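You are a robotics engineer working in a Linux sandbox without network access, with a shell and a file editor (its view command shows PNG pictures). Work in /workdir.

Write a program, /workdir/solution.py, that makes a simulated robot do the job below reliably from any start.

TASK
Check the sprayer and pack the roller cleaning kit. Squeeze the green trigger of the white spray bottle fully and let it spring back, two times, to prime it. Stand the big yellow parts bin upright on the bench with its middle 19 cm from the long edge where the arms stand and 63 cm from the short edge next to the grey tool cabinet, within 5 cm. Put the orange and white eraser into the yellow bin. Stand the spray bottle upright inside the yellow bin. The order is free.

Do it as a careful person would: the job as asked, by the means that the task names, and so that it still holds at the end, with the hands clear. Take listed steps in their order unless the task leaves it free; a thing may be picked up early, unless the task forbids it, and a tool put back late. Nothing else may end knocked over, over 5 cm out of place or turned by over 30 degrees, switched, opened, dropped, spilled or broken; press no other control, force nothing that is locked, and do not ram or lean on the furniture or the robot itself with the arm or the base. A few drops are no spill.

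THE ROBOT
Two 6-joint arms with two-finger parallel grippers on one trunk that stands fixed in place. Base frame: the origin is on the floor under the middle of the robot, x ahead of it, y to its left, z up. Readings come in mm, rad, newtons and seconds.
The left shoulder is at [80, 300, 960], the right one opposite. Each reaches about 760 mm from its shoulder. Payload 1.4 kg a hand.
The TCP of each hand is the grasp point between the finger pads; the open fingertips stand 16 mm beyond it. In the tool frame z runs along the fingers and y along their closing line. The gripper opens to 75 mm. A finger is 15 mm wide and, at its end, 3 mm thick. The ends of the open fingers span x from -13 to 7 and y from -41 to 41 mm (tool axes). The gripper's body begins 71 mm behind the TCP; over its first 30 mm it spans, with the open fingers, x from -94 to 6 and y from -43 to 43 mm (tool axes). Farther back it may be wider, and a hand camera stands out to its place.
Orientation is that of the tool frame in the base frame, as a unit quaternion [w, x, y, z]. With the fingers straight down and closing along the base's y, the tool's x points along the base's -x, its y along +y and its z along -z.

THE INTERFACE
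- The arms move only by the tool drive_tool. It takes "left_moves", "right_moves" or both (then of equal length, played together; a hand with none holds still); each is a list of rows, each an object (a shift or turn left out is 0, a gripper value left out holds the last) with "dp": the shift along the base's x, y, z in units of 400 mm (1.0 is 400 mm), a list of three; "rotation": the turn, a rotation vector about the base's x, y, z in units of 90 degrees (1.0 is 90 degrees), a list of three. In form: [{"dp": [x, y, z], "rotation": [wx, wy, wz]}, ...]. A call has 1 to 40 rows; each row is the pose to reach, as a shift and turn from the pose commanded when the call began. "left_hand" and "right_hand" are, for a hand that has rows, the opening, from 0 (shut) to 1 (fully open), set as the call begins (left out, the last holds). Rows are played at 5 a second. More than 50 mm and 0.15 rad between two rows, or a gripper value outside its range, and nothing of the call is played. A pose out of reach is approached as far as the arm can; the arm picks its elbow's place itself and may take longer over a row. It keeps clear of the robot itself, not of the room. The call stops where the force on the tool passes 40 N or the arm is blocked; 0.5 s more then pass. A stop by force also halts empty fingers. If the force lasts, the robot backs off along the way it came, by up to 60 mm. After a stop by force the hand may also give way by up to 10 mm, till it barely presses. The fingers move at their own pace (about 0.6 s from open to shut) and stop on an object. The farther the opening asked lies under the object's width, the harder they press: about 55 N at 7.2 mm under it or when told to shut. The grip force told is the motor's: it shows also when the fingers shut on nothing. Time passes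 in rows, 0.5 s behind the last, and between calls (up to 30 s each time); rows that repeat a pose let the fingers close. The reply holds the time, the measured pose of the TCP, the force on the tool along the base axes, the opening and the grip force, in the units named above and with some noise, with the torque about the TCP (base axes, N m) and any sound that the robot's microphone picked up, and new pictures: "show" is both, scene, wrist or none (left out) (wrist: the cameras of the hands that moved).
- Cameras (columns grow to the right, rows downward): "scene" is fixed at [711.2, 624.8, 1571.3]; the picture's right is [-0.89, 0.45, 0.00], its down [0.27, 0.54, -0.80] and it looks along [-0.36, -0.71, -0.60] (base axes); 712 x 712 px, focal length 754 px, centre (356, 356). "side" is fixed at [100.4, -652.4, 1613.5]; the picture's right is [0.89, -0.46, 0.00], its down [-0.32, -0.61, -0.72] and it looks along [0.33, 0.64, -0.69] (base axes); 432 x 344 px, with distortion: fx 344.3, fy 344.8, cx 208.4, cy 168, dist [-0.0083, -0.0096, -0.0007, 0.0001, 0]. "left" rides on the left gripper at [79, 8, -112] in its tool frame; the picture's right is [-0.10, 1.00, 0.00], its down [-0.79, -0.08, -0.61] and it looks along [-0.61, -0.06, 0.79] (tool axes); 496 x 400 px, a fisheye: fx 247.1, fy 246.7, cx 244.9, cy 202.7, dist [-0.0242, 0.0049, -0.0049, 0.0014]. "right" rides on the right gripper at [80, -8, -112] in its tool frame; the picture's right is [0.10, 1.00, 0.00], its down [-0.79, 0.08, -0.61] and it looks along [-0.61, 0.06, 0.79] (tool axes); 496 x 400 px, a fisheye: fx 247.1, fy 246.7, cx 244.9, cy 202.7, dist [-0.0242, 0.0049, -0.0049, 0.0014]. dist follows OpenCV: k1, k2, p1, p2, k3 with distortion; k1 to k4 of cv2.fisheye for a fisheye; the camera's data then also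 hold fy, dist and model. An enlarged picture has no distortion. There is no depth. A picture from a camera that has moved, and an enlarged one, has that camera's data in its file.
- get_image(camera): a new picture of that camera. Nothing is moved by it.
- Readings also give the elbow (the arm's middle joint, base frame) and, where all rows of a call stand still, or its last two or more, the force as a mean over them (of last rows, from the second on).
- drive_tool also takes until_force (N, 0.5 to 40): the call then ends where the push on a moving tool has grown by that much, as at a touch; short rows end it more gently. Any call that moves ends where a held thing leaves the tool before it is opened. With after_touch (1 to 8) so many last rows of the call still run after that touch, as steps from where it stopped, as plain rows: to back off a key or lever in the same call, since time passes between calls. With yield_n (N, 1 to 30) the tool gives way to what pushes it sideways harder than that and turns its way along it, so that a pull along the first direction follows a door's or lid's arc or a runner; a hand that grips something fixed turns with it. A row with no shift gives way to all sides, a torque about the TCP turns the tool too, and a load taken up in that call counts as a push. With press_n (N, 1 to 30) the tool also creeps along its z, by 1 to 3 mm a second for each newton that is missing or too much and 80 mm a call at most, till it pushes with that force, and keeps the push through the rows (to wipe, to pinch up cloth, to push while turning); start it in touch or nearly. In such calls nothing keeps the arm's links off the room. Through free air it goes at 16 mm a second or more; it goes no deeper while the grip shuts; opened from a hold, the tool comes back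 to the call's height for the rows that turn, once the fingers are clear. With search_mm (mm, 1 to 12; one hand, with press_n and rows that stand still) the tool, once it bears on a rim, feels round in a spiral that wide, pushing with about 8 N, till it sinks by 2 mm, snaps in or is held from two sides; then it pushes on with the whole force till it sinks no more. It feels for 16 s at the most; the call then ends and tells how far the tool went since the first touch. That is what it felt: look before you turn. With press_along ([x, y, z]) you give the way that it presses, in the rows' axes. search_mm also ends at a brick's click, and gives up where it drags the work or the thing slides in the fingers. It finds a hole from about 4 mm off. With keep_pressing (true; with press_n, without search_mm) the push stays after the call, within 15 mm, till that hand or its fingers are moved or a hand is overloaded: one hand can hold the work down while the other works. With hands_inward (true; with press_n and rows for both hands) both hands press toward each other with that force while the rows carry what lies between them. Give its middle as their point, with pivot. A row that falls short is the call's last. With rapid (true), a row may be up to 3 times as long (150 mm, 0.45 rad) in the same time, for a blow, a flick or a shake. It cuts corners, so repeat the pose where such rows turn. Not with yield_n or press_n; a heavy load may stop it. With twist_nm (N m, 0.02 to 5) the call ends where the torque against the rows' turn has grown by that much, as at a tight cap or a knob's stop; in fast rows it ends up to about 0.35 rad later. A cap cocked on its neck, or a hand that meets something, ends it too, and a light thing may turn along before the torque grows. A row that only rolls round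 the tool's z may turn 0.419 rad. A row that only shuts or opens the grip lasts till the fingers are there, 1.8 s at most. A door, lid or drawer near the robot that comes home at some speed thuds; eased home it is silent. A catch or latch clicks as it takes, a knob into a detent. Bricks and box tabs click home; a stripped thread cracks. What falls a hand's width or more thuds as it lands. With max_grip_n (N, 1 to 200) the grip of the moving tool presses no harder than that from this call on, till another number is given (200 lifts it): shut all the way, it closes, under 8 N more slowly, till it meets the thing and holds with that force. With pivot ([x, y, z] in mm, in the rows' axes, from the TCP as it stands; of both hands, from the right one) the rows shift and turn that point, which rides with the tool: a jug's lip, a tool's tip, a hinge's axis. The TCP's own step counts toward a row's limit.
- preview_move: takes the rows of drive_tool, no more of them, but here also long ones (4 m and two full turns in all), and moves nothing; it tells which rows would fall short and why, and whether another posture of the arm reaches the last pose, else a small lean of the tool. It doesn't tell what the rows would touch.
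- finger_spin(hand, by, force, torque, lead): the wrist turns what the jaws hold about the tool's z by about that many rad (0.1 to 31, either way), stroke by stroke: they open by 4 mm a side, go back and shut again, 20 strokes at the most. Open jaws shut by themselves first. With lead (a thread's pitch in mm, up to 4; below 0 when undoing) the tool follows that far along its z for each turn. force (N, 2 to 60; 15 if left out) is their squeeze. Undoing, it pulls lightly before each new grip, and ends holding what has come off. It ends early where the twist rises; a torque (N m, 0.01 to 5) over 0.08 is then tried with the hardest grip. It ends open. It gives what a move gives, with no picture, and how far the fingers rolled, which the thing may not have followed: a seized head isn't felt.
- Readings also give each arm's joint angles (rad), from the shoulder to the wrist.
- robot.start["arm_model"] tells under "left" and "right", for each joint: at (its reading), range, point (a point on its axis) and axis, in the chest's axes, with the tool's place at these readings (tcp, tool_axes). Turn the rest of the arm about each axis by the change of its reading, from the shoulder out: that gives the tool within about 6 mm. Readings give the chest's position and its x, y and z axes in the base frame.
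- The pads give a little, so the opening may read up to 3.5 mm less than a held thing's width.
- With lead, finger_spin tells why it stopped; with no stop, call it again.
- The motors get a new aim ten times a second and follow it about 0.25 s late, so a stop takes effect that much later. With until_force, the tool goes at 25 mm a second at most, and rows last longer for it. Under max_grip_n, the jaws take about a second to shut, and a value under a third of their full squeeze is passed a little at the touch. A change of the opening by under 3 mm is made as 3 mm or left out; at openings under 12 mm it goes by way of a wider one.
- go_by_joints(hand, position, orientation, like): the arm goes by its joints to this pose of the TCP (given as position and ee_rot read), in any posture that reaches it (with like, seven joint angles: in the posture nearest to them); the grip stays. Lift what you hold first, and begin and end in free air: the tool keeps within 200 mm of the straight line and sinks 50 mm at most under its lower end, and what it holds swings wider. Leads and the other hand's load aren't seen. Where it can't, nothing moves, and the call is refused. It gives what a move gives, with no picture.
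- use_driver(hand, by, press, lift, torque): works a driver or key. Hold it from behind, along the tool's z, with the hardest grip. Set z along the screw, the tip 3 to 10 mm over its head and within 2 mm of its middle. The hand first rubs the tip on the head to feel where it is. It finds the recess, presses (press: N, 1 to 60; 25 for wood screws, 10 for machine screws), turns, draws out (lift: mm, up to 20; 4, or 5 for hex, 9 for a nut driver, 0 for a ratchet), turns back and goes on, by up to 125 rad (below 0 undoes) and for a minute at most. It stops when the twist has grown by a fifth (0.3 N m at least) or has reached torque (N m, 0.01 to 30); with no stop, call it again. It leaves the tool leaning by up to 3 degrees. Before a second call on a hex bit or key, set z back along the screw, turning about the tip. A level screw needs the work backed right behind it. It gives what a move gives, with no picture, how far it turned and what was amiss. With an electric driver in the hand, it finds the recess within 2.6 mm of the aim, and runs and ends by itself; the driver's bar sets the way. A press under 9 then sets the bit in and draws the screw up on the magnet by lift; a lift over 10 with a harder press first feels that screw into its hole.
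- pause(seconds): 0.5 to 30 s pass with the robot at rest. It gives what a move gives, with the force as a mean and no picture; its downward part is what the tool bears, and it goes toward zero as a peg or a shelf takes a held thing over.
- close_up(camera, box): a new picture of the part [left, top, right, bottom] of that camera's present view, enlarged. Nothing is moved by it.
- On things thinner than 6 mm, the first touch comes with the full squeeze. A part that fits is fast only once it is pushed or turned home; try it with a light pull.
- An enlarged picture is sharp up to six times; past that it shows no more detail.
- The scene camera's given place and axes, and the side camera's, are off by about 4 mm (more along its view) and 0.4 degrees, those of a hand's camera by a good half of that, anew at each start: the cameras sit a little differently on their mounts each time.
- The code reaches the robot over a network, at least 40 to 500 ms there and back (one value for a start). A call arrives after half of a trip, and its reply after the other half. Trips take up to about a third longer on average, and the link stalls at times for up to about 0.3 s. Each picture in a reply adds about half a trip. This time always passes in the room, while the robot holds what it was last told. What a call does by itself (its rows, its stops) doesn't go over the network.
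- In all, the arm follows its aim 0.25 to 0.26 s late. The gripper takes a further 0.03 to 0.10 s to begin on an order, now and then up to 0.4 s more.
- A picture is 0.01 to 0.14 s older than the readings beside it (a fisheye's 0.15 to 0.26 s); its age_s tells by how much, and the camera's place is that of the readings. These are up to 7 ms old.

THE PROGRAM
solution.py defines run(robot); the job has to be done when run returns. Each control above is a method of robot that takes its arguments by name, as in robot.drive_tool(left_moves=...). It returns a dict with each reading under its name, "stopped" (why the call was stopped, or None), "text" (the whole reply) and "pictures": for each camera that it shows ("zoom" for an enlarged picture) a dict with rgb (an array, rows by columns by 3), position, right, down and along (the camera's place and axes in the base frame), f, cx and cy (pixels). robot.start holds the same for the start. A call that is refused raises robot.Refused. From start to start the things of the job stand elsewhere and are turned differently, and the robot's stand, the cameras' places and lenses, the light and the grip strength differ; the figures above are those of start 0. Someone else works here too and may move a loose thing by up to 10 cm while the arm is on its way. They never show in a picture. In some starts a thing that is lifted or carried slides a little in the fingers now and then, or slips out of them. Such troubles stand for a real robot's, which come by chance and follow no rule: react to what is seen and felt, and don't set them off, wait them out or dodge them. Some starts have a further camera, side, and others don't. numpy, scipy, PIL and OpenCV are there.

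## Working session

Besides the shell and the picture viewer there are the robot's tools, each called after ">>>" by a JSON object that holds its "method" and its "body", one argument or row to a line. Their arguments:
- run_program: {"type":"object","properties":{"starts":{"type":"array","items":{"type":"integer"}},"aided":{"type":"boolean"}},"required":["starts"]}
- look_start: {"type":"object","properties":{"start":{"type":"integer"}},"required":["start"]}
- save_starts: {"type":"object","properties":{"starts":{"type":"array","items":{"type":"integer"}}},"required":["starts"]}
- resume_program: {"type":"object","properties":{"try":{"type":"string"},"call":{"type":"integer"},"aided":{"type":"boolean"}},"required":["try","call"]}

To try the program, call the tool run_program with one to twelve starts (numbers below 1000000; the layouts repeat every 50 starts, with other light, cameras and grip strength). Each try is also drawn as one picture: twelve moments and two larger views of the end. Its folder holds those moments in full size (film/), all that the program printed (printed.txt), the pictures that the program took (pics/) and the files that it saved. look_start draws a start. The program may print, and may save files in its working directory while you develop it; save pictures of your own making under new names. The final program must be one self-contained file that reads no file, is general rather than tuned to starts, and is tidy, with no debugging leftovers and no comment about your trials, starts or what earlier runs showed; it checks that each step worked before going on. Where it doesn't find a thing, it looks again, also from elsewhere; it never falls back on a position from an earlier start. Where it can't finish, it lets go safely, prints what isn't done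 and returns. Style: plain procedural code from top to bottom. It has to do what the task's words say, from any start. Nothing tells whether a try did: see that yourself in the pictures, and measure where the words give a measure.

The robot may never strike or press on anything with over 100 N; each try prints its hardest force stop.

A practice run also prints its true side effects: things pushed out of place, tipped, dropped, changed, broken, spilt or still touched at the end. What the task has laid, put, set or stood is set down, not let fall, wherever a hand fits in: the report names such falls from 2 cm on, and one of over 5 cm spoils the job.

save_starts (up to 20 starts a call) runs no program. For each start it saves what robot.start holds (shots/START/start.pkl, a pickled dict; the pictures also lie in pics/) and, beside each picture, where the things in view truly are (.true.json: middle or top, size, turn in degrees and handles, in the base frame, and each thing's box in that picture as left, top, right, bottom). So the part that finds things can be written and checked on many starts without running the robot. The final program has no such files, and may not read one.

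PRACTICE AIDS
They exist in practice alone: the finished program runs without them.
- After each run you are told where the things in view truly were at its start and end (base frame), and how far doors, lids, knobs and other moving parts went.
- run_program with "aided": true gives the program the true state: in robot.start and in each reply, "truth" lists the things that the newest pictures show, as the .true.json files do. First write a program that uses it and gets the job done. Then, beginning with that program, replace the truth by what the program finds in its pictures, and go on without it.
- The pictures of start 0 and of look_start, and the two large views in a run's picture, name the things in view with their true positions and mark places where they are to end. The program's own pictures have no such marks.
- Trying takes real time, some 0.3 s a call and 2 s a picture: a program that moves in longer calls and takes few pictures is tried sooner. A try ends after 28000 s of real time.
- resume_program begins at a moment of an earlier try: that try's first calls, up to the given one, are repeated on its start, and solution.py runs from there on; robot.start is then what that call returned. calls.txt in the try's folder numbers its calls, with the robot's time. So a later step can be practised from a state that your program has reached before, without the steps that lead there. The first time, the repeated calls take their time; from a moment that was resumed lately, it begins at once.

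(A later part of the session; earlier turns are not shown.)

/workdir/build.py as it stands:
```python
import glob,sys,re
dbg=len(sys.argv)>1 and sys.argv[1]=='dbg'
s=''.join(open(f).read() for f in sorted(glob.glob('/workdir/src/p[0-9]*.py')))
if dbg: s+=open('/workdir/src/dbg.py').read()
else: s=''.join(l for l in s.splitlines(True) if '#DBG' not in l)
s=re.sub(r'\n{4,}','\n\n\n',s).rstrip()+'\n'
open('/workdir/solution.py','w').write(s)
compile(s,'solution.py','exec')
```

```bash
cd /workdir && python3 build.py && wc -l solution.py && sed -n 1,480p solution.py
```

```text
1445 solution.py
"""Prime the spray bottle and pack it, with the eraser, into the yellow parts bin.

Lengths are in mm and angles in degrees unless a name says otherwise. A pose is a 4 x 4
matrix in the base frame. Things are found by fitting coloured solid models to the pictures.
"""
import itertools

import cv2
import numpy as np
from scipy.spatial import ConvexHull
from scipy.spatial.transform import Rotation

SQUEEZES = 2
GOAL_FROM_LONG_EDGE = 190.0
GOAL_FROM_SHORT_EDGE = 630.0
BENCH_Z = 860.0
BENCH_THICKNESS = 40.0
TRIES = 10
UP = np.array([0.0, 0.0, 1.0])


# ---------------------------------------------------------------- poses

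def turn(vector):
    """Rotation matrix of a rotation vector given in degrees."""
    return Rotation.from_rotvec(np.radians(np.asarray(vector, float))).as_matrix()


def turn_vector(matrix):
    return np.degrees(Rotation.from_matrix(matrix).as_rotvec())


def make_pose(position, axes=np.eye(3)):
    pose = np.eye(4)
    pose[:3, :3] = axes
    pose[:3, 3] = position
    return pose


def shifted(pose, shift):
    return make_pose(pose[:3, 3] + shift, pose[:3, :3])


def backed(pose, distance):
    """A tool pose drawn back along its fingers."""
    return shifted(pose, -distance * pose[:3, 2])


def apply(pose, points):
    return np.asarray(points, float) @ pose[:3, :3].T + pose[:3, 3]


def unit(vectors):
    return vectors / np.maximum(np.linalg.norm(vectors, axis=-1, keepdims=True), 1e-9)


def heading(vector):
    return float(np.degrees(np.arctan2(vector[1], vector[0])))


def direction(azimuth):
    return turn(UP * azimuth)[:, 0]


def wrap(angle, period=360.0):
    return (angle + period / 2) % period - period / 2


def lean(pose):
    """How far a thing's own z axis is from the vertical."""
    return float(np.degrees(np.arccos(np.clip(pose[2, 2], -1, 1))))


def upright(pose, about):
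    """The pose turned about a point by the least that stands it upright."""
    axes = turn(unit(np.cross(pose[:3, 2], UP)) * lean(pose))
    return make_pose(about - axes @ about, axes) @ pose


def level_gap(first, second):
    return float(np.linalg.norm((first - second)[:2, 3]))


def near(first, second, allowed):
    """Whether two poses are within so many mm, and as many degrees less a third."""
    return (np.linalg.norm((first - second)[:3, 3]) < allowed
            and np.linalg.norm(turn_vector(first[:3, :3] @ second[:3, :3].T)) < allowed / 1.5)


def best_of(options):
    """The first of the (thing, score) pairs with the highest score."""
    return max(options, key=lambda option: option[1])


def hand_axes(azimuth, dip, roll=0.0):
    """Tool axes with the fingers pointing along azimuth, dip below the horizon."""
    return turn(UP * azimuth) @ turn([0, 90 + dip, 0]) @ turn(UP * roll)


# ---------------------------------------------------------------- solid models

def box(x0, x1, y0, y1, z0, z1):
    return [(x, y, z) for x in (x0, x1) for y in (y0, y1) for z in (z0, z1)]


def prism(profile, half_width):
    return [(x, y, z) for x, z in profile for y in (-half_width, half_width)]


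def ring(half_x, half_y, z, power=1.0):
    angles = np.linspace(0, 2 * np.pi, 20, endpoint=False)
    cos, sin = np.cos(angles), np.sin(angles)
    return list(zip(half_x * np.sign(cos) * np.abs(cos) ** power,
                    half_y * np.sign(sin) * np.abs(sin) ** power, [z] * 20))


def make_model(parts, colour=None, spacing=3.0):
    """A union of convex parts, each (points, paint): 1 has the colour, 0 has not, 2 has it in places."""
    planes, starts, edges = [], [], []
    for points, paint in parts:
        hull = ConvexHull(np.array(points, float))
        starts.append(sum(map(len, planes)))
        planes.append(np.unique(hull.equations.round(5), axis=0))
        for face, others in enumerate(hull.neighbors):
            for other in others[others > face]:
                normals = hull.equations[[face, other], :3]
                if normals[0] @ normals[1] > 0.9999 or paint == 2:
                    continue
                a, b = hull.points[np.intersect1d(hull.simplices[face], hull.simplices[other])]
                count = max(1, round(np.linalg.norm(b - a) / spacing))
                edges += [(a + (b - a) * (k + 0.5) / count, unit(b - a), *normals) for k in range(count)]
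    painted = np.vstack([points for points, paint in parts if paint == 1] or [parts[0][0]])
    middle = (painted.min(0) + painted.max(0)) / 2
    return {"planes": np.vstack(planes), "starts": starts, "edges": np.array(edges), "colour": colour,
            "paints": np.array([paint for _, paint in parts]), "middle": middle,
            "radius": np.linalg.norm(painted - middle, axis=1).max()}


def bin_model():
    """The parts bin: origin under its middle, the low front wall toward +x."""
    def tapered(points):
        return [(x * (1 - 0.04 * (1 - z / 125)), y * (1 - 0.06 * (1 - z / 125)), z) for x, y, z in points]
    parts = [box(-115.5, 115.5, -73, 73, 0, 3), box(-116.5, -114, -72, 72, 0, 125),
             box(114, 116.5, -72, 72, 0, 70)]
    for side in (-1, 1):
        parts += [box(-114, 114, side * 72, side * 74.5, 0, 125),
                  box(114, 116.5, side * 63.5, side * 72, 0, 125)]
    label = box(115, 117.5, -55, 55, 32, 57)
    return make_model([(tapered(p), 1) for p in parts] + [(tapered(label), 0)], "yellow", 8.0)


def sprayer_model(pulled=0.0):
    """The spray bottle: origin under its neck, the nozzle toward +x, the trigger pulled by so many degrees."""
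    def swung(points):
        pivot = np.array([36.0, 0.0, 248.0])
        return (np.array(points) - pivot) @ turn([0, pulled, 0]).T + pivot
    green = [ring(16.5, 16.5, 206) + ring(16.5, 16.5, 224.5),
             ring(13.51, 13.51, 205.99) + ring(13.51, 13.51, 207),
             ring(10.5, 10.5, 224) + ring(10.5, 10.5, 240),
             box(44, 58, -7.5, 7.5, 250.5, 265.5),
             swung(prism([(29.5, 248), (39, 248), (46.7, 220), (39.5, 220)], 6.5)),
             swung(prism([(39.5, 220), (46.7, 220), (43.5, 199.5), (38.5, 199.5)], 6.5))]
    white = [prism([(-36, 243), (-29, 262), (-24, 266), (42, 270), (44, 268), (44, 247), (13, 237.5),
                    (-19, 235.5)], 11),
             prism([(-36, 243), (-19, 235.5), (-35, 224.5), (-39, 225), (-41, 229)], 11),
             ring(13.5, 13.5, 182) + ring(13.5, 13.5, 206),
             ring(13.5, 13.5, 182) + ring(50, 28, 120, 0.8) + ring(52, 29, 100, 0.8)]
    labelled = ring(52, 29, 100, 0.8) + ring(52, 29, 0, 0.8)
    return make_model([(p, 1) for p in green] + [(p, 0) for p in white] + [(labelled, 2)], "green", 2.0)


def eraser_model():
    """The eraser: origin under its middle, the bare white end toward +x."""
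    sections = [(-31.2, -30.5, 0), (-30.5, 7.7, 1), (7.7, 31, 0)]
    return make_model([(box(x0, x1, -11, 11, 0, 11.7), paint) for x0, x1, paint in sections], "orange", 2.0)


def hand_model(opening):
    """The fingers and the gripper's body in the tool frame, a little larger than they are."""
    parts = [box(-96, 9, -56, 56, -100, -58)]
    for side in (-1, 1):
        inner = side * (opening / 2 - 1.5)
        parts.append(box(-8, 9, inner, inner + side * 7, 17, 18) + box(-92, 9, inner, inner + side * 24, -60, -59))
    return make_model([(p, 0) for p in parts], spacing=100.0)


def cast(model, origin, rays):
    """Paint (-1 for none) and distance of what each ray meets first, in the model's frame."""
    normals = model["planes"][:, :3]
    slope = rays @ normals.T
    slope[np.abs(slope) < 1e-9] = 1e-9
    reach = -(normals @ origin + model["planes"][:, 3]) / slope
    enter = np.maximum.reduceat(np.where(slope < 0, reach, -np.inf), model["starts"], axis=1)
    leave = np.minimum.reduceat(np.where(slope > 0, reach, np.inf), model["starts"], axis=1)
    enter[(enter > leave) | (leave < 0)] = np.inf
    distance = enter.min(1)
    return np.where(np.isfinite(distance), model["paints"][enter.argmin(1)], -1), distance


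def distance_to(model, pose, points):
    """A lower bound of each point's distance from the model."""
    heights = apply(np.linalg.inv(pose), points) @ model["planes"][:, :3].T + model["planes"][:, 3]
    return np.maximum.reduceat(heights, model["starts"], axis=1).min(1)


BIN = bin_model()
SPRAYER = sprayer_model()
ERASER = eraser_model()
MODELS = {"bin": BIN, "sprayer": SPRAYER, "eraser": ERASER}


# ---------------------------------------------------------------- pictures

def make_view(picture, tool=None, opening=75.0):
    """A picture with its camera's axes, its colour scores (over 0 on the colour) and the hand in it."""
    view = dict(picture)
    view["axes"] = Rotation.from_matrix(np.array([picture[k] for k in ("right", "down", "along")])).as_matrix()
    view["position"] = np.array(picture["position"], float)
    view["tool"] = tool
    view["hand"] = None if tool is None else hand_model(opening)
    rgb = view["smooth"] = cv2.GaussianBlur(picture["rgb"].astype(np.float32), (0, 0), 0.8) + 6
    red, yellow = np.log(rgb[..., 0] / rgb[..., 1]), np.log(rgb[..., 1] / rgb[..., 2])
    view["yellow"] = np.minimum.reduce([yellow - 0.53, 2 * (0.43 - red), 2 * (red + 0.02)])
    lettering = np.ones((2 * int(picture["f"] / 350) + 1,) * 2)
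    view["orange"] = cv2.morphologyEx(np.minimum(red - 0.37, yellow - 0.4 * red), cv2.MORPH_CLOSE, lettering)
    view["green"] = np.minimum.reduce([0.5 * yellow - red - 0.15, -2 * red - 0.04, 2 * yellow - 0.06])
    view["warmth"] = red + yellow
    view["wood"] = np.minimum.reduce([red + yellow - 0.23, 2 * (0.52 - yellow), 2 * (0.36 - red), 2 * yellow - red])
    return view


def lens(view, radius):
    """Radial distortion: of the angle for a fisheye, else of its tangent."""
    k = view.get("dist")
    if k is None:
        return radius
    terms = k if view.get("model") == "fisheye" else (k[0], k[1], k[4])
    return radius * (1 + sum(term * radius ** (2 * n + 2) for n, term in enumerate(terms)))


def project(view, points):
    """Pixels (column, row) of points; far outside the picture for points behind the camera."""
    local = (np.asarray(points, float) - view["position"]) @ view["axes"].T
    angle = np.arctan2(np.linalg.norm(local[..., :2], axis=-1), local[..., 2])[..., None]
    radius = np.minimum(angle, 1.4) if view.get("model") == "fisheye" else np.tan(np.minimum(angle, 1.1))
    offset = unit(local[..., :2]) * lens(view, radius)
    return offset * [view["f"], view.get("fy", view["f"])] + [view["cx"] - 0.5, view["cy"] - 0.5]


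def sight(view, pixels):
    """Unit rays through pixels."""
    offset = (np.asarray(pixels, float) + 0.5 - [view["cx"], view["cy"]]) / [view["f"], view.get("fy", view["f"])]
    seen = np.linalg.norm(offset, axis=-1, keepdims=True)
    radius = seen.copy()
    for _ in range(5):
        radius += seen - lens(view, radius)
    angle = radius if view.get("model") == "fisheye" else np.arctan(radius)
    return np.concatenate([unit(offset) * np.sin(angle), np.cos(angle)], axis=-1) @ view["axes"]


def on_level(view, pixels, z):
    """Where the rays through pixels meet the height z; far away where they do not."""
    rays = sight(view, pixels)
    reach = (z - view["position"][2]) / np.where(np.abs(rays[..., 2:]) < 1e-6, 1e-6, rays[..., 2:])
    return view["position"] + rays * np.where(reach > 0, reach, 1e5)


def in_sight(view, pixels, distance):
    """Which pixels lie in the picture and show that distance without the own hand in front."""
    height, width = view["rgb"].shape[:2]
    clear = (pixels > 1).all(1) & (pixels < [width - 2, height - 2]).all(1)
    if view.get("model") == "fisheye":
        clear &= np.linalg.norm(pixels - [view["cx"], view["cy"]], axis=1) < 1.04 * view["f"]
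    if view["hand"] is not None:
        origin = apply(np.linalg.inv(view["tool"]), view["position"])
        clear &= cast(view["hand"], origin, sight(view, pixels) @ view["tool"][:3, :3])[1] >= distance
    return clear


def sample(image, pixels):
    return cv2.remap(image, pixels[..., 0].astype(np.float32), pixels[..., 1].astype(np.float32),
                     cv2.INTER_LINEAR, borderMode=cv2.BORDER_REPLICATE)


def pixel_size(view, point):
    return np.linalg.norm(point - view["position"]) / view["f"]


# ---------------------------------------------------------------- fitting a model to pictures

def render(view, model, pose, pixels):
    origin = apply(np.linalg.inv(pose), view["position"])
    return cast(model, origin, sight(view, pixels) @ pose[:3, :3])


def pixel_grid(centre, step, half_count):
    offsets = np.arange(-half_count, half_count + 1) * step
    return np.stack(np.meshgrid(offsets + centre[0], offsets + centre[1]), axis=-1)


def overlap(view, model, pose):
    """Samples of the colour in both model and picture, in the model alone, and in the picture alone."""
    middle = apply(pose, model["middle"])
    step = 1.2 * model["radius"] / pixel_size(view, middle) / 35
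    grid = pixel_grid(project(view, middle), step, 35)
    paint, distance = render(view, model, pose, grid.reshape(-1, 2))
    distance = np.where(paint < 0, np.linalg.norm(middle - view["position"]), distance)
    usable = in_sight(view, grid.reshape(-1, 2), distance) & (paint != 2)
    seen = sample(view[model["colour"]], grid).ravel() > 0
    around = cv2.dilate((paint == 1).reshape(71, 71).astype(np.uint8), np.ones((13, 13))).ravel() > 0
    tinted = sample(view["warmth"], grid).ravel() > 0.3
    return np.array([(usable & seen & (paint == 1)).sum(),
                     (usable & ~seen & (paint == 1)).sum() + 0.3 * (usable & tinted & (paint == 0)).sum(),
                     (usable & seen & around & (paint != 1)).sum()])


def agreement(view, model, pose):
    """From 0 to 1: how well the model at this pose covers its colour in the picture."""
    both, missing, extra = overlap(view, model, pose)
    return both / (both + missing + extra + 5)


def outline(view, model, pose):
    """Visible points on the border of the model's colour, with the picture's direction out of it."""
    origin = apply(np.linalg.inv(pose), view["position"])
    points, tangents, first, second = model["edges"].transpose(1, 0, 2)
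    facing = np.minimum(((points - origin) * first).sum(1), ((points - origin) * second).sum(1)) < 0
    points, tangents = points[facing], tangents[facing]
    across = unit(np.cross(tangents, points - origin))
    distance = np.linalg.norm(points - origin, axis=1)
    paint_a, reach_a = cast(model, origin, unit(points - 0.04 * across - origin))
    paint_b, reach_b = cast(model, origin, unit(points + 0.04 * across - origin))
    border = ((paint_a == 1) != (paint_b == 1)) & (paint_a != 2) & (paint_b != 2)
    border &= np.minimum(reach_a, reach_b) > distance - 1.5
    pixels = project(view, apply(pose, points))
    border &= in_sight(view, pixels, distance)
    along = unit(project(view, apply(pose, points + 0.1 * tangents)) - pixels)
    normals = np.c_[along[:, 1], -along[:, 0]]
    outward = project(view, apply(pose, points + across * np.where(paint_a == 1, 0.1, -0.1)[:, None])) - pixels
    normals *= np.sign((outward * normals).sum(1))[:, None]
    return points[border], pixels[border], normals[border]


def border_offsets(score, pixels, normals, reach):
    """How far along each normal the colour's nearest border lies; nan where there is none."""
    steps = np.linspace(-reach, reach, 2 * int(min(40, reach * 1.5) + 2) + 1)
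    values = sample(score, pixels[:, None] + steps[:, None] * normals[:, None])
    falls = (values[:, :-1] > 0) & (values[:, 1:] <= 0)
    places = steps[:-1] + (steps[1] - steps[0]) * values[:, :-1] / np.maximum(values[:, :-1] - values[:, 1:], 1e-6)
    places = np.where(falls, places, np.inf)
    nearest = places[np.arange(len(places)), np.abs(places).argmin(1)]
    return np.where(np.isfinite(nearest), nearest, np.nan)


def contrast_offsets(rgb, pixels, normals, reach):
    """How far along each normal the sharpest change of the picture lies; nan where there is none."""
    steps = np.linspace(-reach, reach, 26)
    values = sample(rgb, pixels[:, None] + steps[:, None] * normals[:, None])
    change = np.linalg.norm(np.diff(values, axis=1), axis=2)
    weight = np.maximum(change - 0.7 * change.max(1, keepdims=True), 0) + 1e-9
    places = (weight * (steps[1:] + steps[:-1]) / 2).sum(1) / weight.sum(1)
    return np.where(change.sum(1) > 18, places, np.nan)


def nudged(pose, change, about):
    """The pose shifted by change[:3] and turned by change[3:] about a point of the thing."""
    axes = turn(change[3:]) @ pose[:3, :3]
    return make_pose(apply(pose, about) + change[:3] - axes @ about, axes)


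def refine(view, model, pose, prior, leeway, reach):
    """Pull the model's outline onto the colour's border, from reach mm off, then onto the sharp edges.

    leeway holds how far the three shifts and three turns are expected to differ from prior.
    """
    about = model["middle"]
    passes = [(reach * part, False) for part in (1, 1, 0.7, 0.5, 0.3, 0.2)] + [(2.2, True), (1.6, True), (1.2, True)]
    for span, sharp in passes:
        points, pixels, normals = outline(view, model, pose)
        if len(points) < 8:
            break
        size = pixel_size(view, apply(pose, about))
        span = max(span / size, 2.5)
        gaps = (contrast_offsets(view["smooth"], pixels, normals, span) if sharp
                else border_offsets(view[model["colour"]], pixels, normals, span))
        slopes = np.array([((project(view, apply(nudged(pose, change, about), points)) - pixels) * normals).sum(1)
                           for change in 0.1 * np.eye(6)]).T / 0.1
        noise = 1.5 * max(1.0, 0.01 * model["radius"] / size) * np.hypot(1, gaps / (0.3 * span))
        found = np.isfinite(gaps)
        drift = np.r_[apply(prior, about) - apply(pose, about), turn_vector(prior[:3, :3] @ pose[:3, :3].T)]
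        change = np.linalg.lstsq(np.vstack([(slopes / noise[:, None])[found], np.diag(1 / np.array(leeway))]),
                                 np.r_[(gaps / noise)[found], drift / leeway], rcond=None)[0]
        pose = nudged(pose, change, about)
    return pose


def best_shift(view, model, pose):
    """Slide the model's picture over the colour. Gives the match (0 to 1) and the pose moved to it."""
    middle = apply(pose, model["middle"])
    centre = project(view, middle)
    step = 1.2 * model["radius"] / pixel_size(view, middle) / 18
    paint = render(view, model, pose, pixel_grid(centre, step, 18).reshape(-1, 2))[0].reshape(37, 37)
    shape = (paint == 1).astype(np.float32)
    around = cv2.dilate(shape, np.ones((7, 7))) * (paint != 2)
    seen = (sample(view[model["colour"]], pixel_grid(centre, step, 32)) > 0).astype(np.float32)
    both = cv2.matchTemplate(seen, shape, cv2.TM_CCORR)
    match = both / (shape.sum() + cv2.matchTemplate(seen, around.astype(np.float32), cv2.TM_CCORR) - both + 1)
    row, column = np.unravel_index(match.argmax(), match.shape)
    pixel = centre + step * np.array([column - 14, row - 14])
    if view["tool"] is None:
        spot = on_level(view, pixel, middle[2])
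    else:
        spot = view["position"] + sight(view, pixel) * np.linalg.norm(middle - view["position"])
    return match.max(), shifted(pose, spot - middle)


def within_work_area(point):
    return 200 < point[0] < 900 and abs(point[1]) < 800


def spots_behind(view, pixel, z):
    """Places at about the height z that a pixel may show: a nearly level ray allows several."""
    ray = sight(view, pixel)
    if abs(ray[2]) > 0.35:
        return [on_level(view, pixel, z)]
    return [view["position"] + ray * reach for reach in 120 * 1.25 ** np.arange(12)
            if abs(view["position"][2] + ray[2] * reach - z) < 20 + 0.1 * reach]


def guesses(view, model, rests):
    """Rough poses, best first, from the patches of the model's colour. rests: the ways it can rest."""
    mask = cv2.morphologyEx((view[model["colour"]] > 0).astype(np.uint8), cv2.MORPH_OPEN, np.ones((2, 2)))
    _, _, stats, centres = cv2.connectedComponentsWithStats(mask)
    patches = [k for k in np.argsort(-stats[:, 4]) if k > 0 and stats[k, 4] >= 10][:10]
    found = []
    for rest in rests:
        middle, tried = apply(rest, model["middle"]), []
        for patch in patches:
            for spot in spots_behind(view, centres[patch], middle[2]):
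                area = stats[patch, 4] * (pixel_size(view, spot) / model["radius"]) ** 2
                if not within_work_area(spot) or not 0.08 < area < 5 or any(
                        np.linalg.norm(spot - other) < 0.4 * model["radius"] for other in tried):
                    continue
                tried.append(spot)
                for yaw in range(0, 360, 15):
                    pose = make_pose([0, 0, 0], turn(UP * yaw)) @ rest
                    found.append(best_shift(view, model, shifted(pose, spot - apply(pose, model["middle"]))))
    return [pose for match, pose in sorted(found, key=lambda item: -item[0]) if match > 0.2]


def fit(view, model, guess, tilt=3.0, spin=30.0):
    """The pose near a guess that explains the picture best, and how well (0 to 1).

    In a hand's picture a resting thing may seem raised and tilted, as the hand is not quite where it is read.
    """
    leeway = [40, 40, 0.3, 0.1, 0.1, spin] if view["tool"] is None else [40, 40, 15, tilt, tilt, spin]
    pose = refine(view, model, guess, guess, leeway, 0.25 * model["radius"])
    if model is ERASER:
        pose = best_of([(way, whiteness_of_end(view, way)) for way in (pose, reversed_pose(model, pose))])[0]
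    return pose, agreement(view, model, pose)


def whiteness_of_end(view, pose):
    """How much blue the picture has where the eraser's bare end should be."""
    return sample(view["smooth"][..., 2], project(view, apply(pose, [box(13, 27, -6, 6, 11, 12)]))).mean()


def reversed_pose(model, pose):
    """The same thing turned end for end about the middle of its colour."""
    return nudged(pose, np.array([0, 0, 0, 0, 0, 180.0]), model["middle"])


def search(view, model, rests):
    """The pose anywhere in the picture that explains it best, and how well (0 to 1)."""
    tried, fits = [], [(None, 0.0)]
    for guess in guesses(view, model, rests):
        if len(tried) < 5 and not any(alike(model, guess, other, 0.5 * model["radius"], 40) for other in tried):
            tried.append(guess)
            fits.append(fit(view, model, guess))
    if best_of(fits)[1] > 0:
```

```bash
cd /workdir && sed -n 480,890p solution.py
```

```text
    if best_of(fits)[1] > 0:
        fits.append(fit(view, model, reversed_pose(model, best_of(fits)[0])))
    return best_of(fits)


def alike(model, first, second, distance, angle):
    return (np.linalg.norm(apply(first, model["middle"]) - apply(second, model["middle"])) < distance
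            and np.linalg.norm(turn_vector(first[:3, :3] @ second[:3, :3].T)) < angle)


# ---------------------------------------------------------------- arms

JOINTS = [0, 1, 3, 4, 5, 6]  # the readings' third angle is no joint
STIFFNESS = np.array([65.0, 65.0, 60.0, 9.0, 9.0, 9.0])  # N m per rad
MOTORS_SHARE = 0.8  # of a load on an arm that has sunk to rest; friction bears the remainder
DROOP = 3.0  # of a hand under its own weight, beyond what the motors read
SHUT = 0.3  # the opening of empty fingers
HAND_BALLS = np.array([(79, 0, -112, 24), (45, 0, -112, 10), (-43, 0, -100, 36), (-43, 0, -135, 36),
                       (-43, 0, -170, 36), (-100, 0, -167, 42)]
                      + [(x, y, -68, 20) for x in (-80, -42, -6) for y in (-38, 0, 38)], float)  # x, y, z, radius


class Failed(Exception):
    """A step could not be done."""


def joints_now(cell, hand):
    return np.array(cell["now"][hand + "_joint angles"])[JOINTS]


def tool_now(cell, hand):
    w, x, y, z = cell["now"][hand + "_ee_rot"]
    return make_pose(cell["now"][hand + "_position"], Rotation.from_quat([x, y, z, w]).as_matrix())


def opening_now(cell, hand):
    return cell["now"][hand + "_opening"]


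def read_arm(start, hand):
    model = start["arm_model"][hand]
    chest = make_pose(start["chest position"], np.array(start["chest axes"]).T)
    tool = make_pose(model["tcp"], Rotation.from_matrix(np.array(model["tool_axes"]).T).as_matrix())
    return {"at": np.array(model["at"])[JOINTS], "range": np.array(model["range"])[JOINTS],
            "points": apply(chest, np.array(model["point"])[JOINTS]),
            "axes": unit(np.array(model["axis"])[JOINTS]) @ chest[:3, :3].T, "tool": chest @ tool}


def forward(arm, joints):
    """The tool's pose at these joint angles, with each joint's place and axis."""
    moved, points, axes = np.eye(4), [], []
    turns = Rotation.from_rotvec(arm["axes"] * (joints - arm["at"])[:, None]).as_matrix()
    for point, axis, rotation in zip(arm["points"], arm["axes"], turns):
        points.append(apply(moved, point))
        axes.append(moved[:3, :3] @ axis)
        moved = moved @ make_pose(point - rotation @ point, rotation)
    return moved @ arm["tool"], np.array(points), np.array(axes)


def inverse(arm, target, joints=None):
    """Joint angles that reach the target, and the room left: degrees to a stop or mm to full stretch (-1: none)."""
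    low, high = arm["range"].T
    if joints is None:
        swing = np.radians(heading(target[:3, 3] - arm["points"][0])) * arm["axes"][0, 2]
        joints = np.array([swing, 0.3, 1.5, 0.3, 1.57, 0.0])
    for _ in range(30):
        tool, points, axes = forward(arm, joints)
        error = np.r_[target[:3, 3] - tool[:3, 3], 3.5 * turn_vector(target[:3, :3] @ tool[:3, :3].T)]
        if np.linalg.norm(error) < 0.5:
            upper, lower, span = np.linalg.norm(points[[2, 3, 3]] - points[[1, 2, 1]], axis=1)
            return joints, min(np.degrees(np.minimum(joints - low, high - joints).min()), upper + lower - span)
        slopes = np.vstack([np.cross(axes, tool[:3, 3] - points).T, 200 * axes.T])
        change = slopes.T @ np.linalg.solve(slopes @ slopes.T + 100 * np.eye(6), error)
        joints = np.clip(joints + change / max(1.0, np.abs(change).max() / 0.5), low, high)
    return joints, -1.0


def clearance(arm, joints, obstacles):
    """The least gap of hand and forearm (fingers aside) from the bench and from (model, pose) obstacles."""
    tool, points, _ = forward(arm, joints)
    centres = np.vstack([apply(tool, HAND_BALLS[:, :3]), np.linspace(points[2], points[3], 6)])
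    radii = np.r_[HAND_BALLS[:, 3], [38] * 5, 46]
    gaps = [centres[:, 2] - BENCH_Z] + [distance_to(model, pose, centres) for model, pose in obstacles]
    return float((np.min(gaps, axis=0) - radii).min())


def ease(arm, poses, obstacles=()):
    """How much room a run of poses leaves, at the joints' stops and at obstacles: under 0 it is not possible."""
    joints, least = None, np.inf
    for pose in poses:
        joints, slack = inverse(arm, pose, joints)
        least = min(least, slack, clearance(arm, joints, obstacles))
        if slack < 0:
            break
    return least


def between(first, second, part):
    change = turn_vector(second[:3, :3] @ first[:3, :3].T)
    return make_pose(first[:3, 3] + part * (second - first)[:3, 3], turn(part * change) @ first[:3, :3])


def spaced(poses, step):
    """Rows along a run of poses: at most step mm apart, gathering and losing speed smoothly."""
    lengths = [max(np.linalg.norm((b - a)[:3, 3]) / step, 1e-6,
                   np.linalg.norm(turn_vector(b[:3, :3] @ a[:3, :3].T)) / min(7.0, 0.25 * step))
               for a, b in zip(poses, poses[1:])]
    marks = np.r_[0, np.cumsum(lengths)]
    count = int(np.ceil(marks[-1])) + 2 if marks[-1] > 0.5 else 1
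    speeds = np.minimum(1.0, np.minimum(np.arange(1, count + 1), np.arange(count, 0, -1)) / 3)
    places = np.interp(np.cumsum(speeds) / speeds.sum() * marks[-1], marks, np.arange(len(poses)))
    index = np.minimum(places.astype(int), len(poses) - 2)
    return [between(poses[k], poses[k + 1], place - k) for k, place in zip(index, places)]


def braced(arm, pose, load_n):
    """The pose to command so that the soft arm holds this pose under a load."""
    if load_n == 0:
        return pose
    joints = inverse(arm, pose)[0]
    tool, points, axes = forward(arm, joints)
    torques = np.cross(axes, tool[:3, 3] - points)[:, 2] * load_n / 1000
    return forward(arm, joints + torques / STIFFNESS)[0] @ np.linalg.inv(tool) @ pose


def drive(cell, hand, commands):
    """Play a run of commanded poses. Raises Failed if the robot stops short."""
    commands = commands + commands[-1:]
    while commands:
        batch, commands, origin = commands[:40], commands[40:], cell["commands"][hand]
        moves = [{"dp": ((row - origin)[:3, 3] / 400).tolist(),
                  "rotation": (turn_vector(row[:3, :3] @ origin[:3, :3].T) / 90).tolist()} for row in batch]
        cell["now"] = cell["robot"].drive_tool(**{hand + "_moves": moves})
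        cell["commands"][hand] = batch[-1]
        if cell["now"]["stopped"] or any("out of reach" in reading for reading in cell["now"]):
            borne = cell["loads"][hand] if opening_now(cell, hand) > SHUT else 0.0
            cell["commands"][hand] = braced(cell["arms"][hand], tool_now(cell, hand), MOTORS_SHARE * borne)
        if cell["now"]["stopped"]:
            raise Failed(f"the {hand} arm was {cell['now']['stopped']}")


def follow(cell, hand, poses, step, keep_lead):
    """Move the tool through the poses. The command's lead over the tool is kept, or fades on the way."""
    rows = [braced(cell["arms"][hand], row, cell["loads"][hand])
            for row in [tool_now(cell, hand)] + spaced([tool_now(cell, hand)] + list(poses), step)]
    command = cell["commands"][hand]
    lead = np.r_[(command - rows[0])[:3, 3], turn_vector(command[:3, :3] @ rows[0][:3, :3].T)]
    parts = np.ones(len(rows)) if keep_lead else np.linspace(1, 0, len(rows))
    drive(cell, hand, [nudged(row, part * lead, np.zeros(3)) for row, part in zip(rows, parts)][1:])


def go(cell, hand, poses, step=35.0, within=None):
    """Move the tool through the poses; with within, correct until the readings are that near to the last."""
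    follow(cell, hand, poses, step, near(tool_now(cell, hand), poses[-1], 15))
    for _ in range(4 if within else 0):
        if not near(tool_now(cell, hand), poses[-1], within):
            follow(cell, hand, poses[-1:], step, True)


def bear(cell, hand, load_n):
    """Take up a load without moving; with none, hand all over to what is below and press on nothing."""
    cell["loads"][hand] = load_n
    drive(cell, hand, spaced([cell["commands"][hand], braced(cell["arms"][hand], tool_now(cell, hand), load_n)], 10))


def set_fingers(cell, hand, opening, rows=5):
    """Open or shut the fingers with the arm at rest. Gives the opening that they come to."""
    cell["now"] = cell["robot"].drive_tool(**{hand + "_moves": [{"dp": [0, 0, 0]}] * rows,
                                              hand + "_hand": opening / 75})
    return opening_now(cell, hand)


def tucked(cell, hand, azimuth=0.0, dip=55.0, height=210.0, reach=235.0):
    """A pose with the hand drawn back toward its shoulder, clear of all that stands on the bench."""
    foot = cell["arms"][hand]["points"][0] * [1, 1, 0]
    return make_pose(foot + reach * direction(azimuth) + UP * (BENCH_Z + height), hand_axes(azimuth, dip))


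def tuck(cell, hand):
    azimuth = 0.0 if cell["goal"] is None else bearing(cell, hand, cell["goal"][:3, 3])
    if not near(tool_now(cell, hand), tucked(cell, hand, azimuth), 12):
        travel(cell, hand, tucked(cell, hand, azimuth))


def bearing(cell, hand, point):
    return heading(point - cell["arms"][hand]["points"][0])


def obstacles_but(cell, *names):
    return [(MODELS[name], pose) for name, pose in cell["places"].items() if name not in names + ("eraser",)]


def travel(cell, hand, target, step=40.0, within=None):
    """Go to a pose by the joints, straight or by way of the tucked pose, whichever keeps clear of things."""
    arm, obstacles = cell["arms"][hand], obstacles_but(cell)
    start, (end, slack) = joints_now(cell, hand), inverse(arm, target)
    if slack < 0:
        raise Failed(f"a pose is out of the {hand} arm's reach")
    here, there = (inverse(arm, tucked(cell, hand, bearing(cell, hand, pose[:3, 3])))[0]
                   for pose in (tool_now(cell, hand), target))
    routes = []
    for detour, stations in enumerate(([start, end], [start, there, end], [start, here, there, end])):
        route = np.vstack([np.linspace(a, b, 11)[1:] for a, b in zip(stations, stations[1:])])
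        poses = [forward(arm, joints)[0] for joints in route]
        gaps = [clearance(arm, joints, obstacles) for joints in route]
        for pose in poses:
            tips = apply(pose, [(0, -40, 10), (0, 40, 10), (-30, -45, -25), (-30, 45, -25)])
            gaps += [tips[:, 2].min() - BENCH_Z] + [distance_to(*obstacle, tips).min() for obstacle in obstacles]
        routes.append((min(min(gaps), 35) - 4 * detour, poses))
    go(cell, hand, max(routes, key=lambda route: route[0])[1][:-1] + [target], step, within)


# ---------------------------------------------------------------- looking

def view_of(cell, camera, picture):
    if camera not in cell["arms"]:
        return make_view(picture)
    tool = tool_now(cell, camera)
    view = make_view(picture, tool, opening_now(cell, camera))
    view["position"] += tool[:3, :3] @ cell["mounts"][camera]
    return view


def look(cell, camera):
    reply = cell["robot"].get_image(camera=camera)
    return view_of(cell, camera, reply["pictures"][camera])


def look_closely(cell, camera, point, radius):
    """An enlarged picture of the room round a point; the plain one where that point is not in view."""
    first = cell["first views"][camera]
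    if camera in cell["arms"]:
        point = apply(first["tool"] @ np.linalg.inv(tool_now(cell, camera)), point)
    size = np.array(first["rgb"].shape[1::-1])
    centre = project(first, point)
    half = np.clip(radius / pixel_size(first, point) * size / size[1], size / 14, size / 3)
    if (centre < 0).any() or (centre > size).any():
        return look(cell, camera)
    centre = np.clip(centre, half, size - half)
    reply = cell["robot"].close_up(camera=camera, box=[int(edge) for edge in np.r_[centre - half, centre + half]])
    return view_of(cell, camera, reply["pictures"]["zoom"])


def measure_mount(cell, hand):
    """Find how the hand's camera truly sits, from where it shows the open fingertips. Tells whether it did."""
    tool = tool_now(cell, hand)
    view = look_closely(cell, hand, apply(tool, [7, 0, 10]), 48)
    ahead, across = np.meshgrid(np.arange(30, -10, -0.2), np.arange(-55, 55, 0.2), indexing="ij")
    flat = np.stack([np.full_like(ahead, 7.0), across, ahead], axis=-1)
    grey = sample(view["smooth"].mean(2), project(view, apply(tool, flat)))
    dark = grey < (np.percentile(grey, 2) + np.median(grey)) / 2
    patches = cv2.connectedComponents(dark.astype(np.uint8))[1]
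    camera = apply(np.linalg.inv(tool), view["position"])
    rows, gaps = [], []
    for side in (-1, 1):
        roots = patches[-1][dark[-1] & (np.abs(across[-1] - side * 39) < 10)]
        if len(roots) == 0:
            return False
        finger = patches == np.bincount(roots).argmax()
        front = ahead[finger].max()
        seen = np.array([7.0, across[finger & (ahead > front - 1.5)].mean(), front])
        ray = unit(seen - camera)
        rows.append(np.eye(3) - np.outer(ray, ray))
        gaps.append(rows[-1] @ (np.array([7.0, side * (opening_now(cell, hand) / 2 + 1.2), 14.5]) - camera))
    offset = np.linalg.lstsq(np.vstack(rows), np.concatenate(gaps), rcond=None)[0]
    if np.linalg.norm(offset) > 14:
        return False
    cell["mounts"][hand] = cell["mounts"][hand] + offset
    return True


def edge_points(view, lines):
    """Where scan lines on the bench's plane, which run from outside inward, first pass onto the wood."""
    pixels = project(view, lines)
    usable = in_sight(view, pixels.reshape(-1, 2), 1e4).reshape(pixels.shape[:2])
    wood = sample(view["wood"], pixels) > 0
    plain = ~wood & (sample(view["yellow"], pixels) < 0)
    inside, outside = (np.lib.stride_tricks.sliding_window_view(part & usable, 9, axis=1).all(2)
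                       for part in (wood, plain))
    first = inside & (np.cumsum(inside, axis=1) == 1)
    return lines[:, 9:-8][outside[:, :-9] & first[:, 9:]]


def straight_line(points, along):
    """The line, within 15 degrees of along, that most points lie on: a point, its direction, their number."""
    best = np.zeros(len(points), bool)
    for azimuth in heading(along) + np.arange(-15, 15.1, 0.5):
        offsets = points @ direction(azimuth + 90)
        close = np.abs(offsets[:, None] - offsets) < 4
        if len(points) and close.sum(1).max() > best.sum():
            best = close[close.sum(1).argmax()]
    if best.sum() < 8:
        return None
    middle = points[best].mean(0)
    way = np.linalg.svd(points[best] - middle)[2][0]
    return middle, way * np.sign(way @ along), best.sum()


def long_edge_in(view):
    """The bench's edge toward the robot. From outside the wood ends at the lower rim of the top."""
    x, y = np.meshgrid(np.arange(200, 600, 2.0), np.arange(-800, 800, 8.0))
    line = straight_line(edge_points(view, np.stack([x, y, np.full_like(x, BENCH_Z)], axis=-1)), direction(90))
    if line is None or (line[0] - view["position"]) @ np.cross(line[1], UP) < 0:
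        return line
    return on_level(view, project(view, line[0]), BENCH_Z - BENCH_THICKNESS) + UP * BENCH_THICKNESS, *line[1:]


def short_edge_in(view, bench):
    """The bench's right-hand end. bench: a pose on the long edge with x across the bench."""
    y, x = np.meshgrid(np.arange(-1000, -400, 2.0), np.arange(20, 260, 4.0))
    return straight_line(edge_points(view, apply(bench, np.stack([x, y, 0 * x], axis=-1))), bench[:3, 0])


def foot_on(line, point):
    middle, along, _ = line
    return middle + along * ((point - middle) @ along)


def trued(view, seen, known):
    """A hand's picture with its camera put where it must be for a thing seen in it to stand where it is known."""
    change = known @ np.linalg.inv(seen)
    return dict(view, position=apply(change, view["position"]), axes=view["axes"] @ change[:3, :3].T,
                tool=change @ view["tool"])


def spot_with(cell, camera, name):
    """Search one camera's picture for a thing, and then an enlargement. Gives its pose and how well that fits."""
    model, rests = MODELS[name], [make_pose(UP * BENCH_Z)]
    view = look(cell, camera)
    pose, score = search(view, model, rests)
    if score > 0.3 and name != "bin":
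        view = look_closely(cell, camera, apply(pose, model["middle"]), 2.0 * model["radius"])
        pose, score = best_of([search(view, model, rests), fit(view, model, pose)])
    if pose is not None and view["tool"] is not None:
        pose = upright(pose, view["tool"][:3, 3])
    return pose, score


def locate(cell, name):
    """Find a thing: with the fixed cameras, and while in doubt with the free hands' cameras from several places.

    A thing that was missed again and again is looked for from elsewhere first.
    """
    lookouts = [(camera, None) for camera in cell["fixed cameras"]]
    lookouts += [(hand, tucked(cell, hand, side * azimuth, 20 if name == "sprayer" else 60, 240))
                 for azimuth in (-15, -45, 20) for hand, side in (("left", 1), ("right", -1))
                 if cell["holds"][hand] is None]
    pose, score, first = None, 0.0, cell["misses"][name] // 2
    for camera, lookout in lookouts[first:] + lookouts[:first]:
        if lookout is not None:
            travel(cell, camera, lookout)
        pose, score = best_of([(pose, score), spot_with(cell, camera, name)])
        if lookout is not None:
            tuck(cell, camera)
        if score > 0.85:
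            break
    if score < 0.7:
        raise Failed(f"the {name} was not found")
    cell["places"][name] = pose
    return pose


def fit_near(view, model, expected, tilt, spin):
    found = fit(view, model, expected, tilt, spin)
    if found[1] > 0.85:
        return found
    return best_of([found, fit(view, model, best_shift(view, model, expected)[1], tilt, spin)])


def glimpse(cell, hand, name, expected, tilt, reach):
    """The pose of a thing near where it is expected, as the hand's camera and readings have it; else None."""
    model = MODELS[name]
    spin, least = (4.0, 0.55) if name == "sprayer" else (15.0, 0.68)
    if name == "bin":
        view = look(cell, hand)
    else:
        view = look_closely(cell, hand, apply(expected, model["middle"]), 1.7 * model["radius"] + 0.3 * reach)
    pose, score = fit_near(view, model, expected, tilt, spin)
    return pose if score > least and alike(model, pose, expected, reach, 30) else None


def see_from_hand(cell, hand, name, expected, tilt=3.0, reach=60.0):
    pose = glimpse(cell, hand, name, expected, tilt, reach)
    if pose is None:
        cell["misses"][name] += 1
        raise Failed(f"the {name} is not where it was seen")
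    return pose


def aim(tool, seen, grip):
    """The readings at which the tool stands at grip (a pose in the thing's frame), the thing being upright.

    A thing that seems to lean shows how the hand is turned against its readings; the way to it is turned back.
    """
    return make_pose((upright(seen, tool[:3, 3]) @ grip)[:3, 3], (seen @ grip)[:3, :3])


def home_in(cell, hand, name, stops, grip):
    """Close in on a grip, looking and correcting at each stop: a pose in the thing's frame and the mm allowed.

    Gives the readings at which the tool will be at the grip, and notes where the thing stands.
    """
    tool = tool_now(cell, hand)
    seen = see_from_hand(cell, hand, name, cell["places"][name])
    for stop, allowed in stops:
        for _ in range(3):
            target = aim(tool, seen, stop)
            if near(tool, target, allowed):
                break
            go(cell, hand, [target], 18, allowed)
            tool = tool_now(cell, hand)
```

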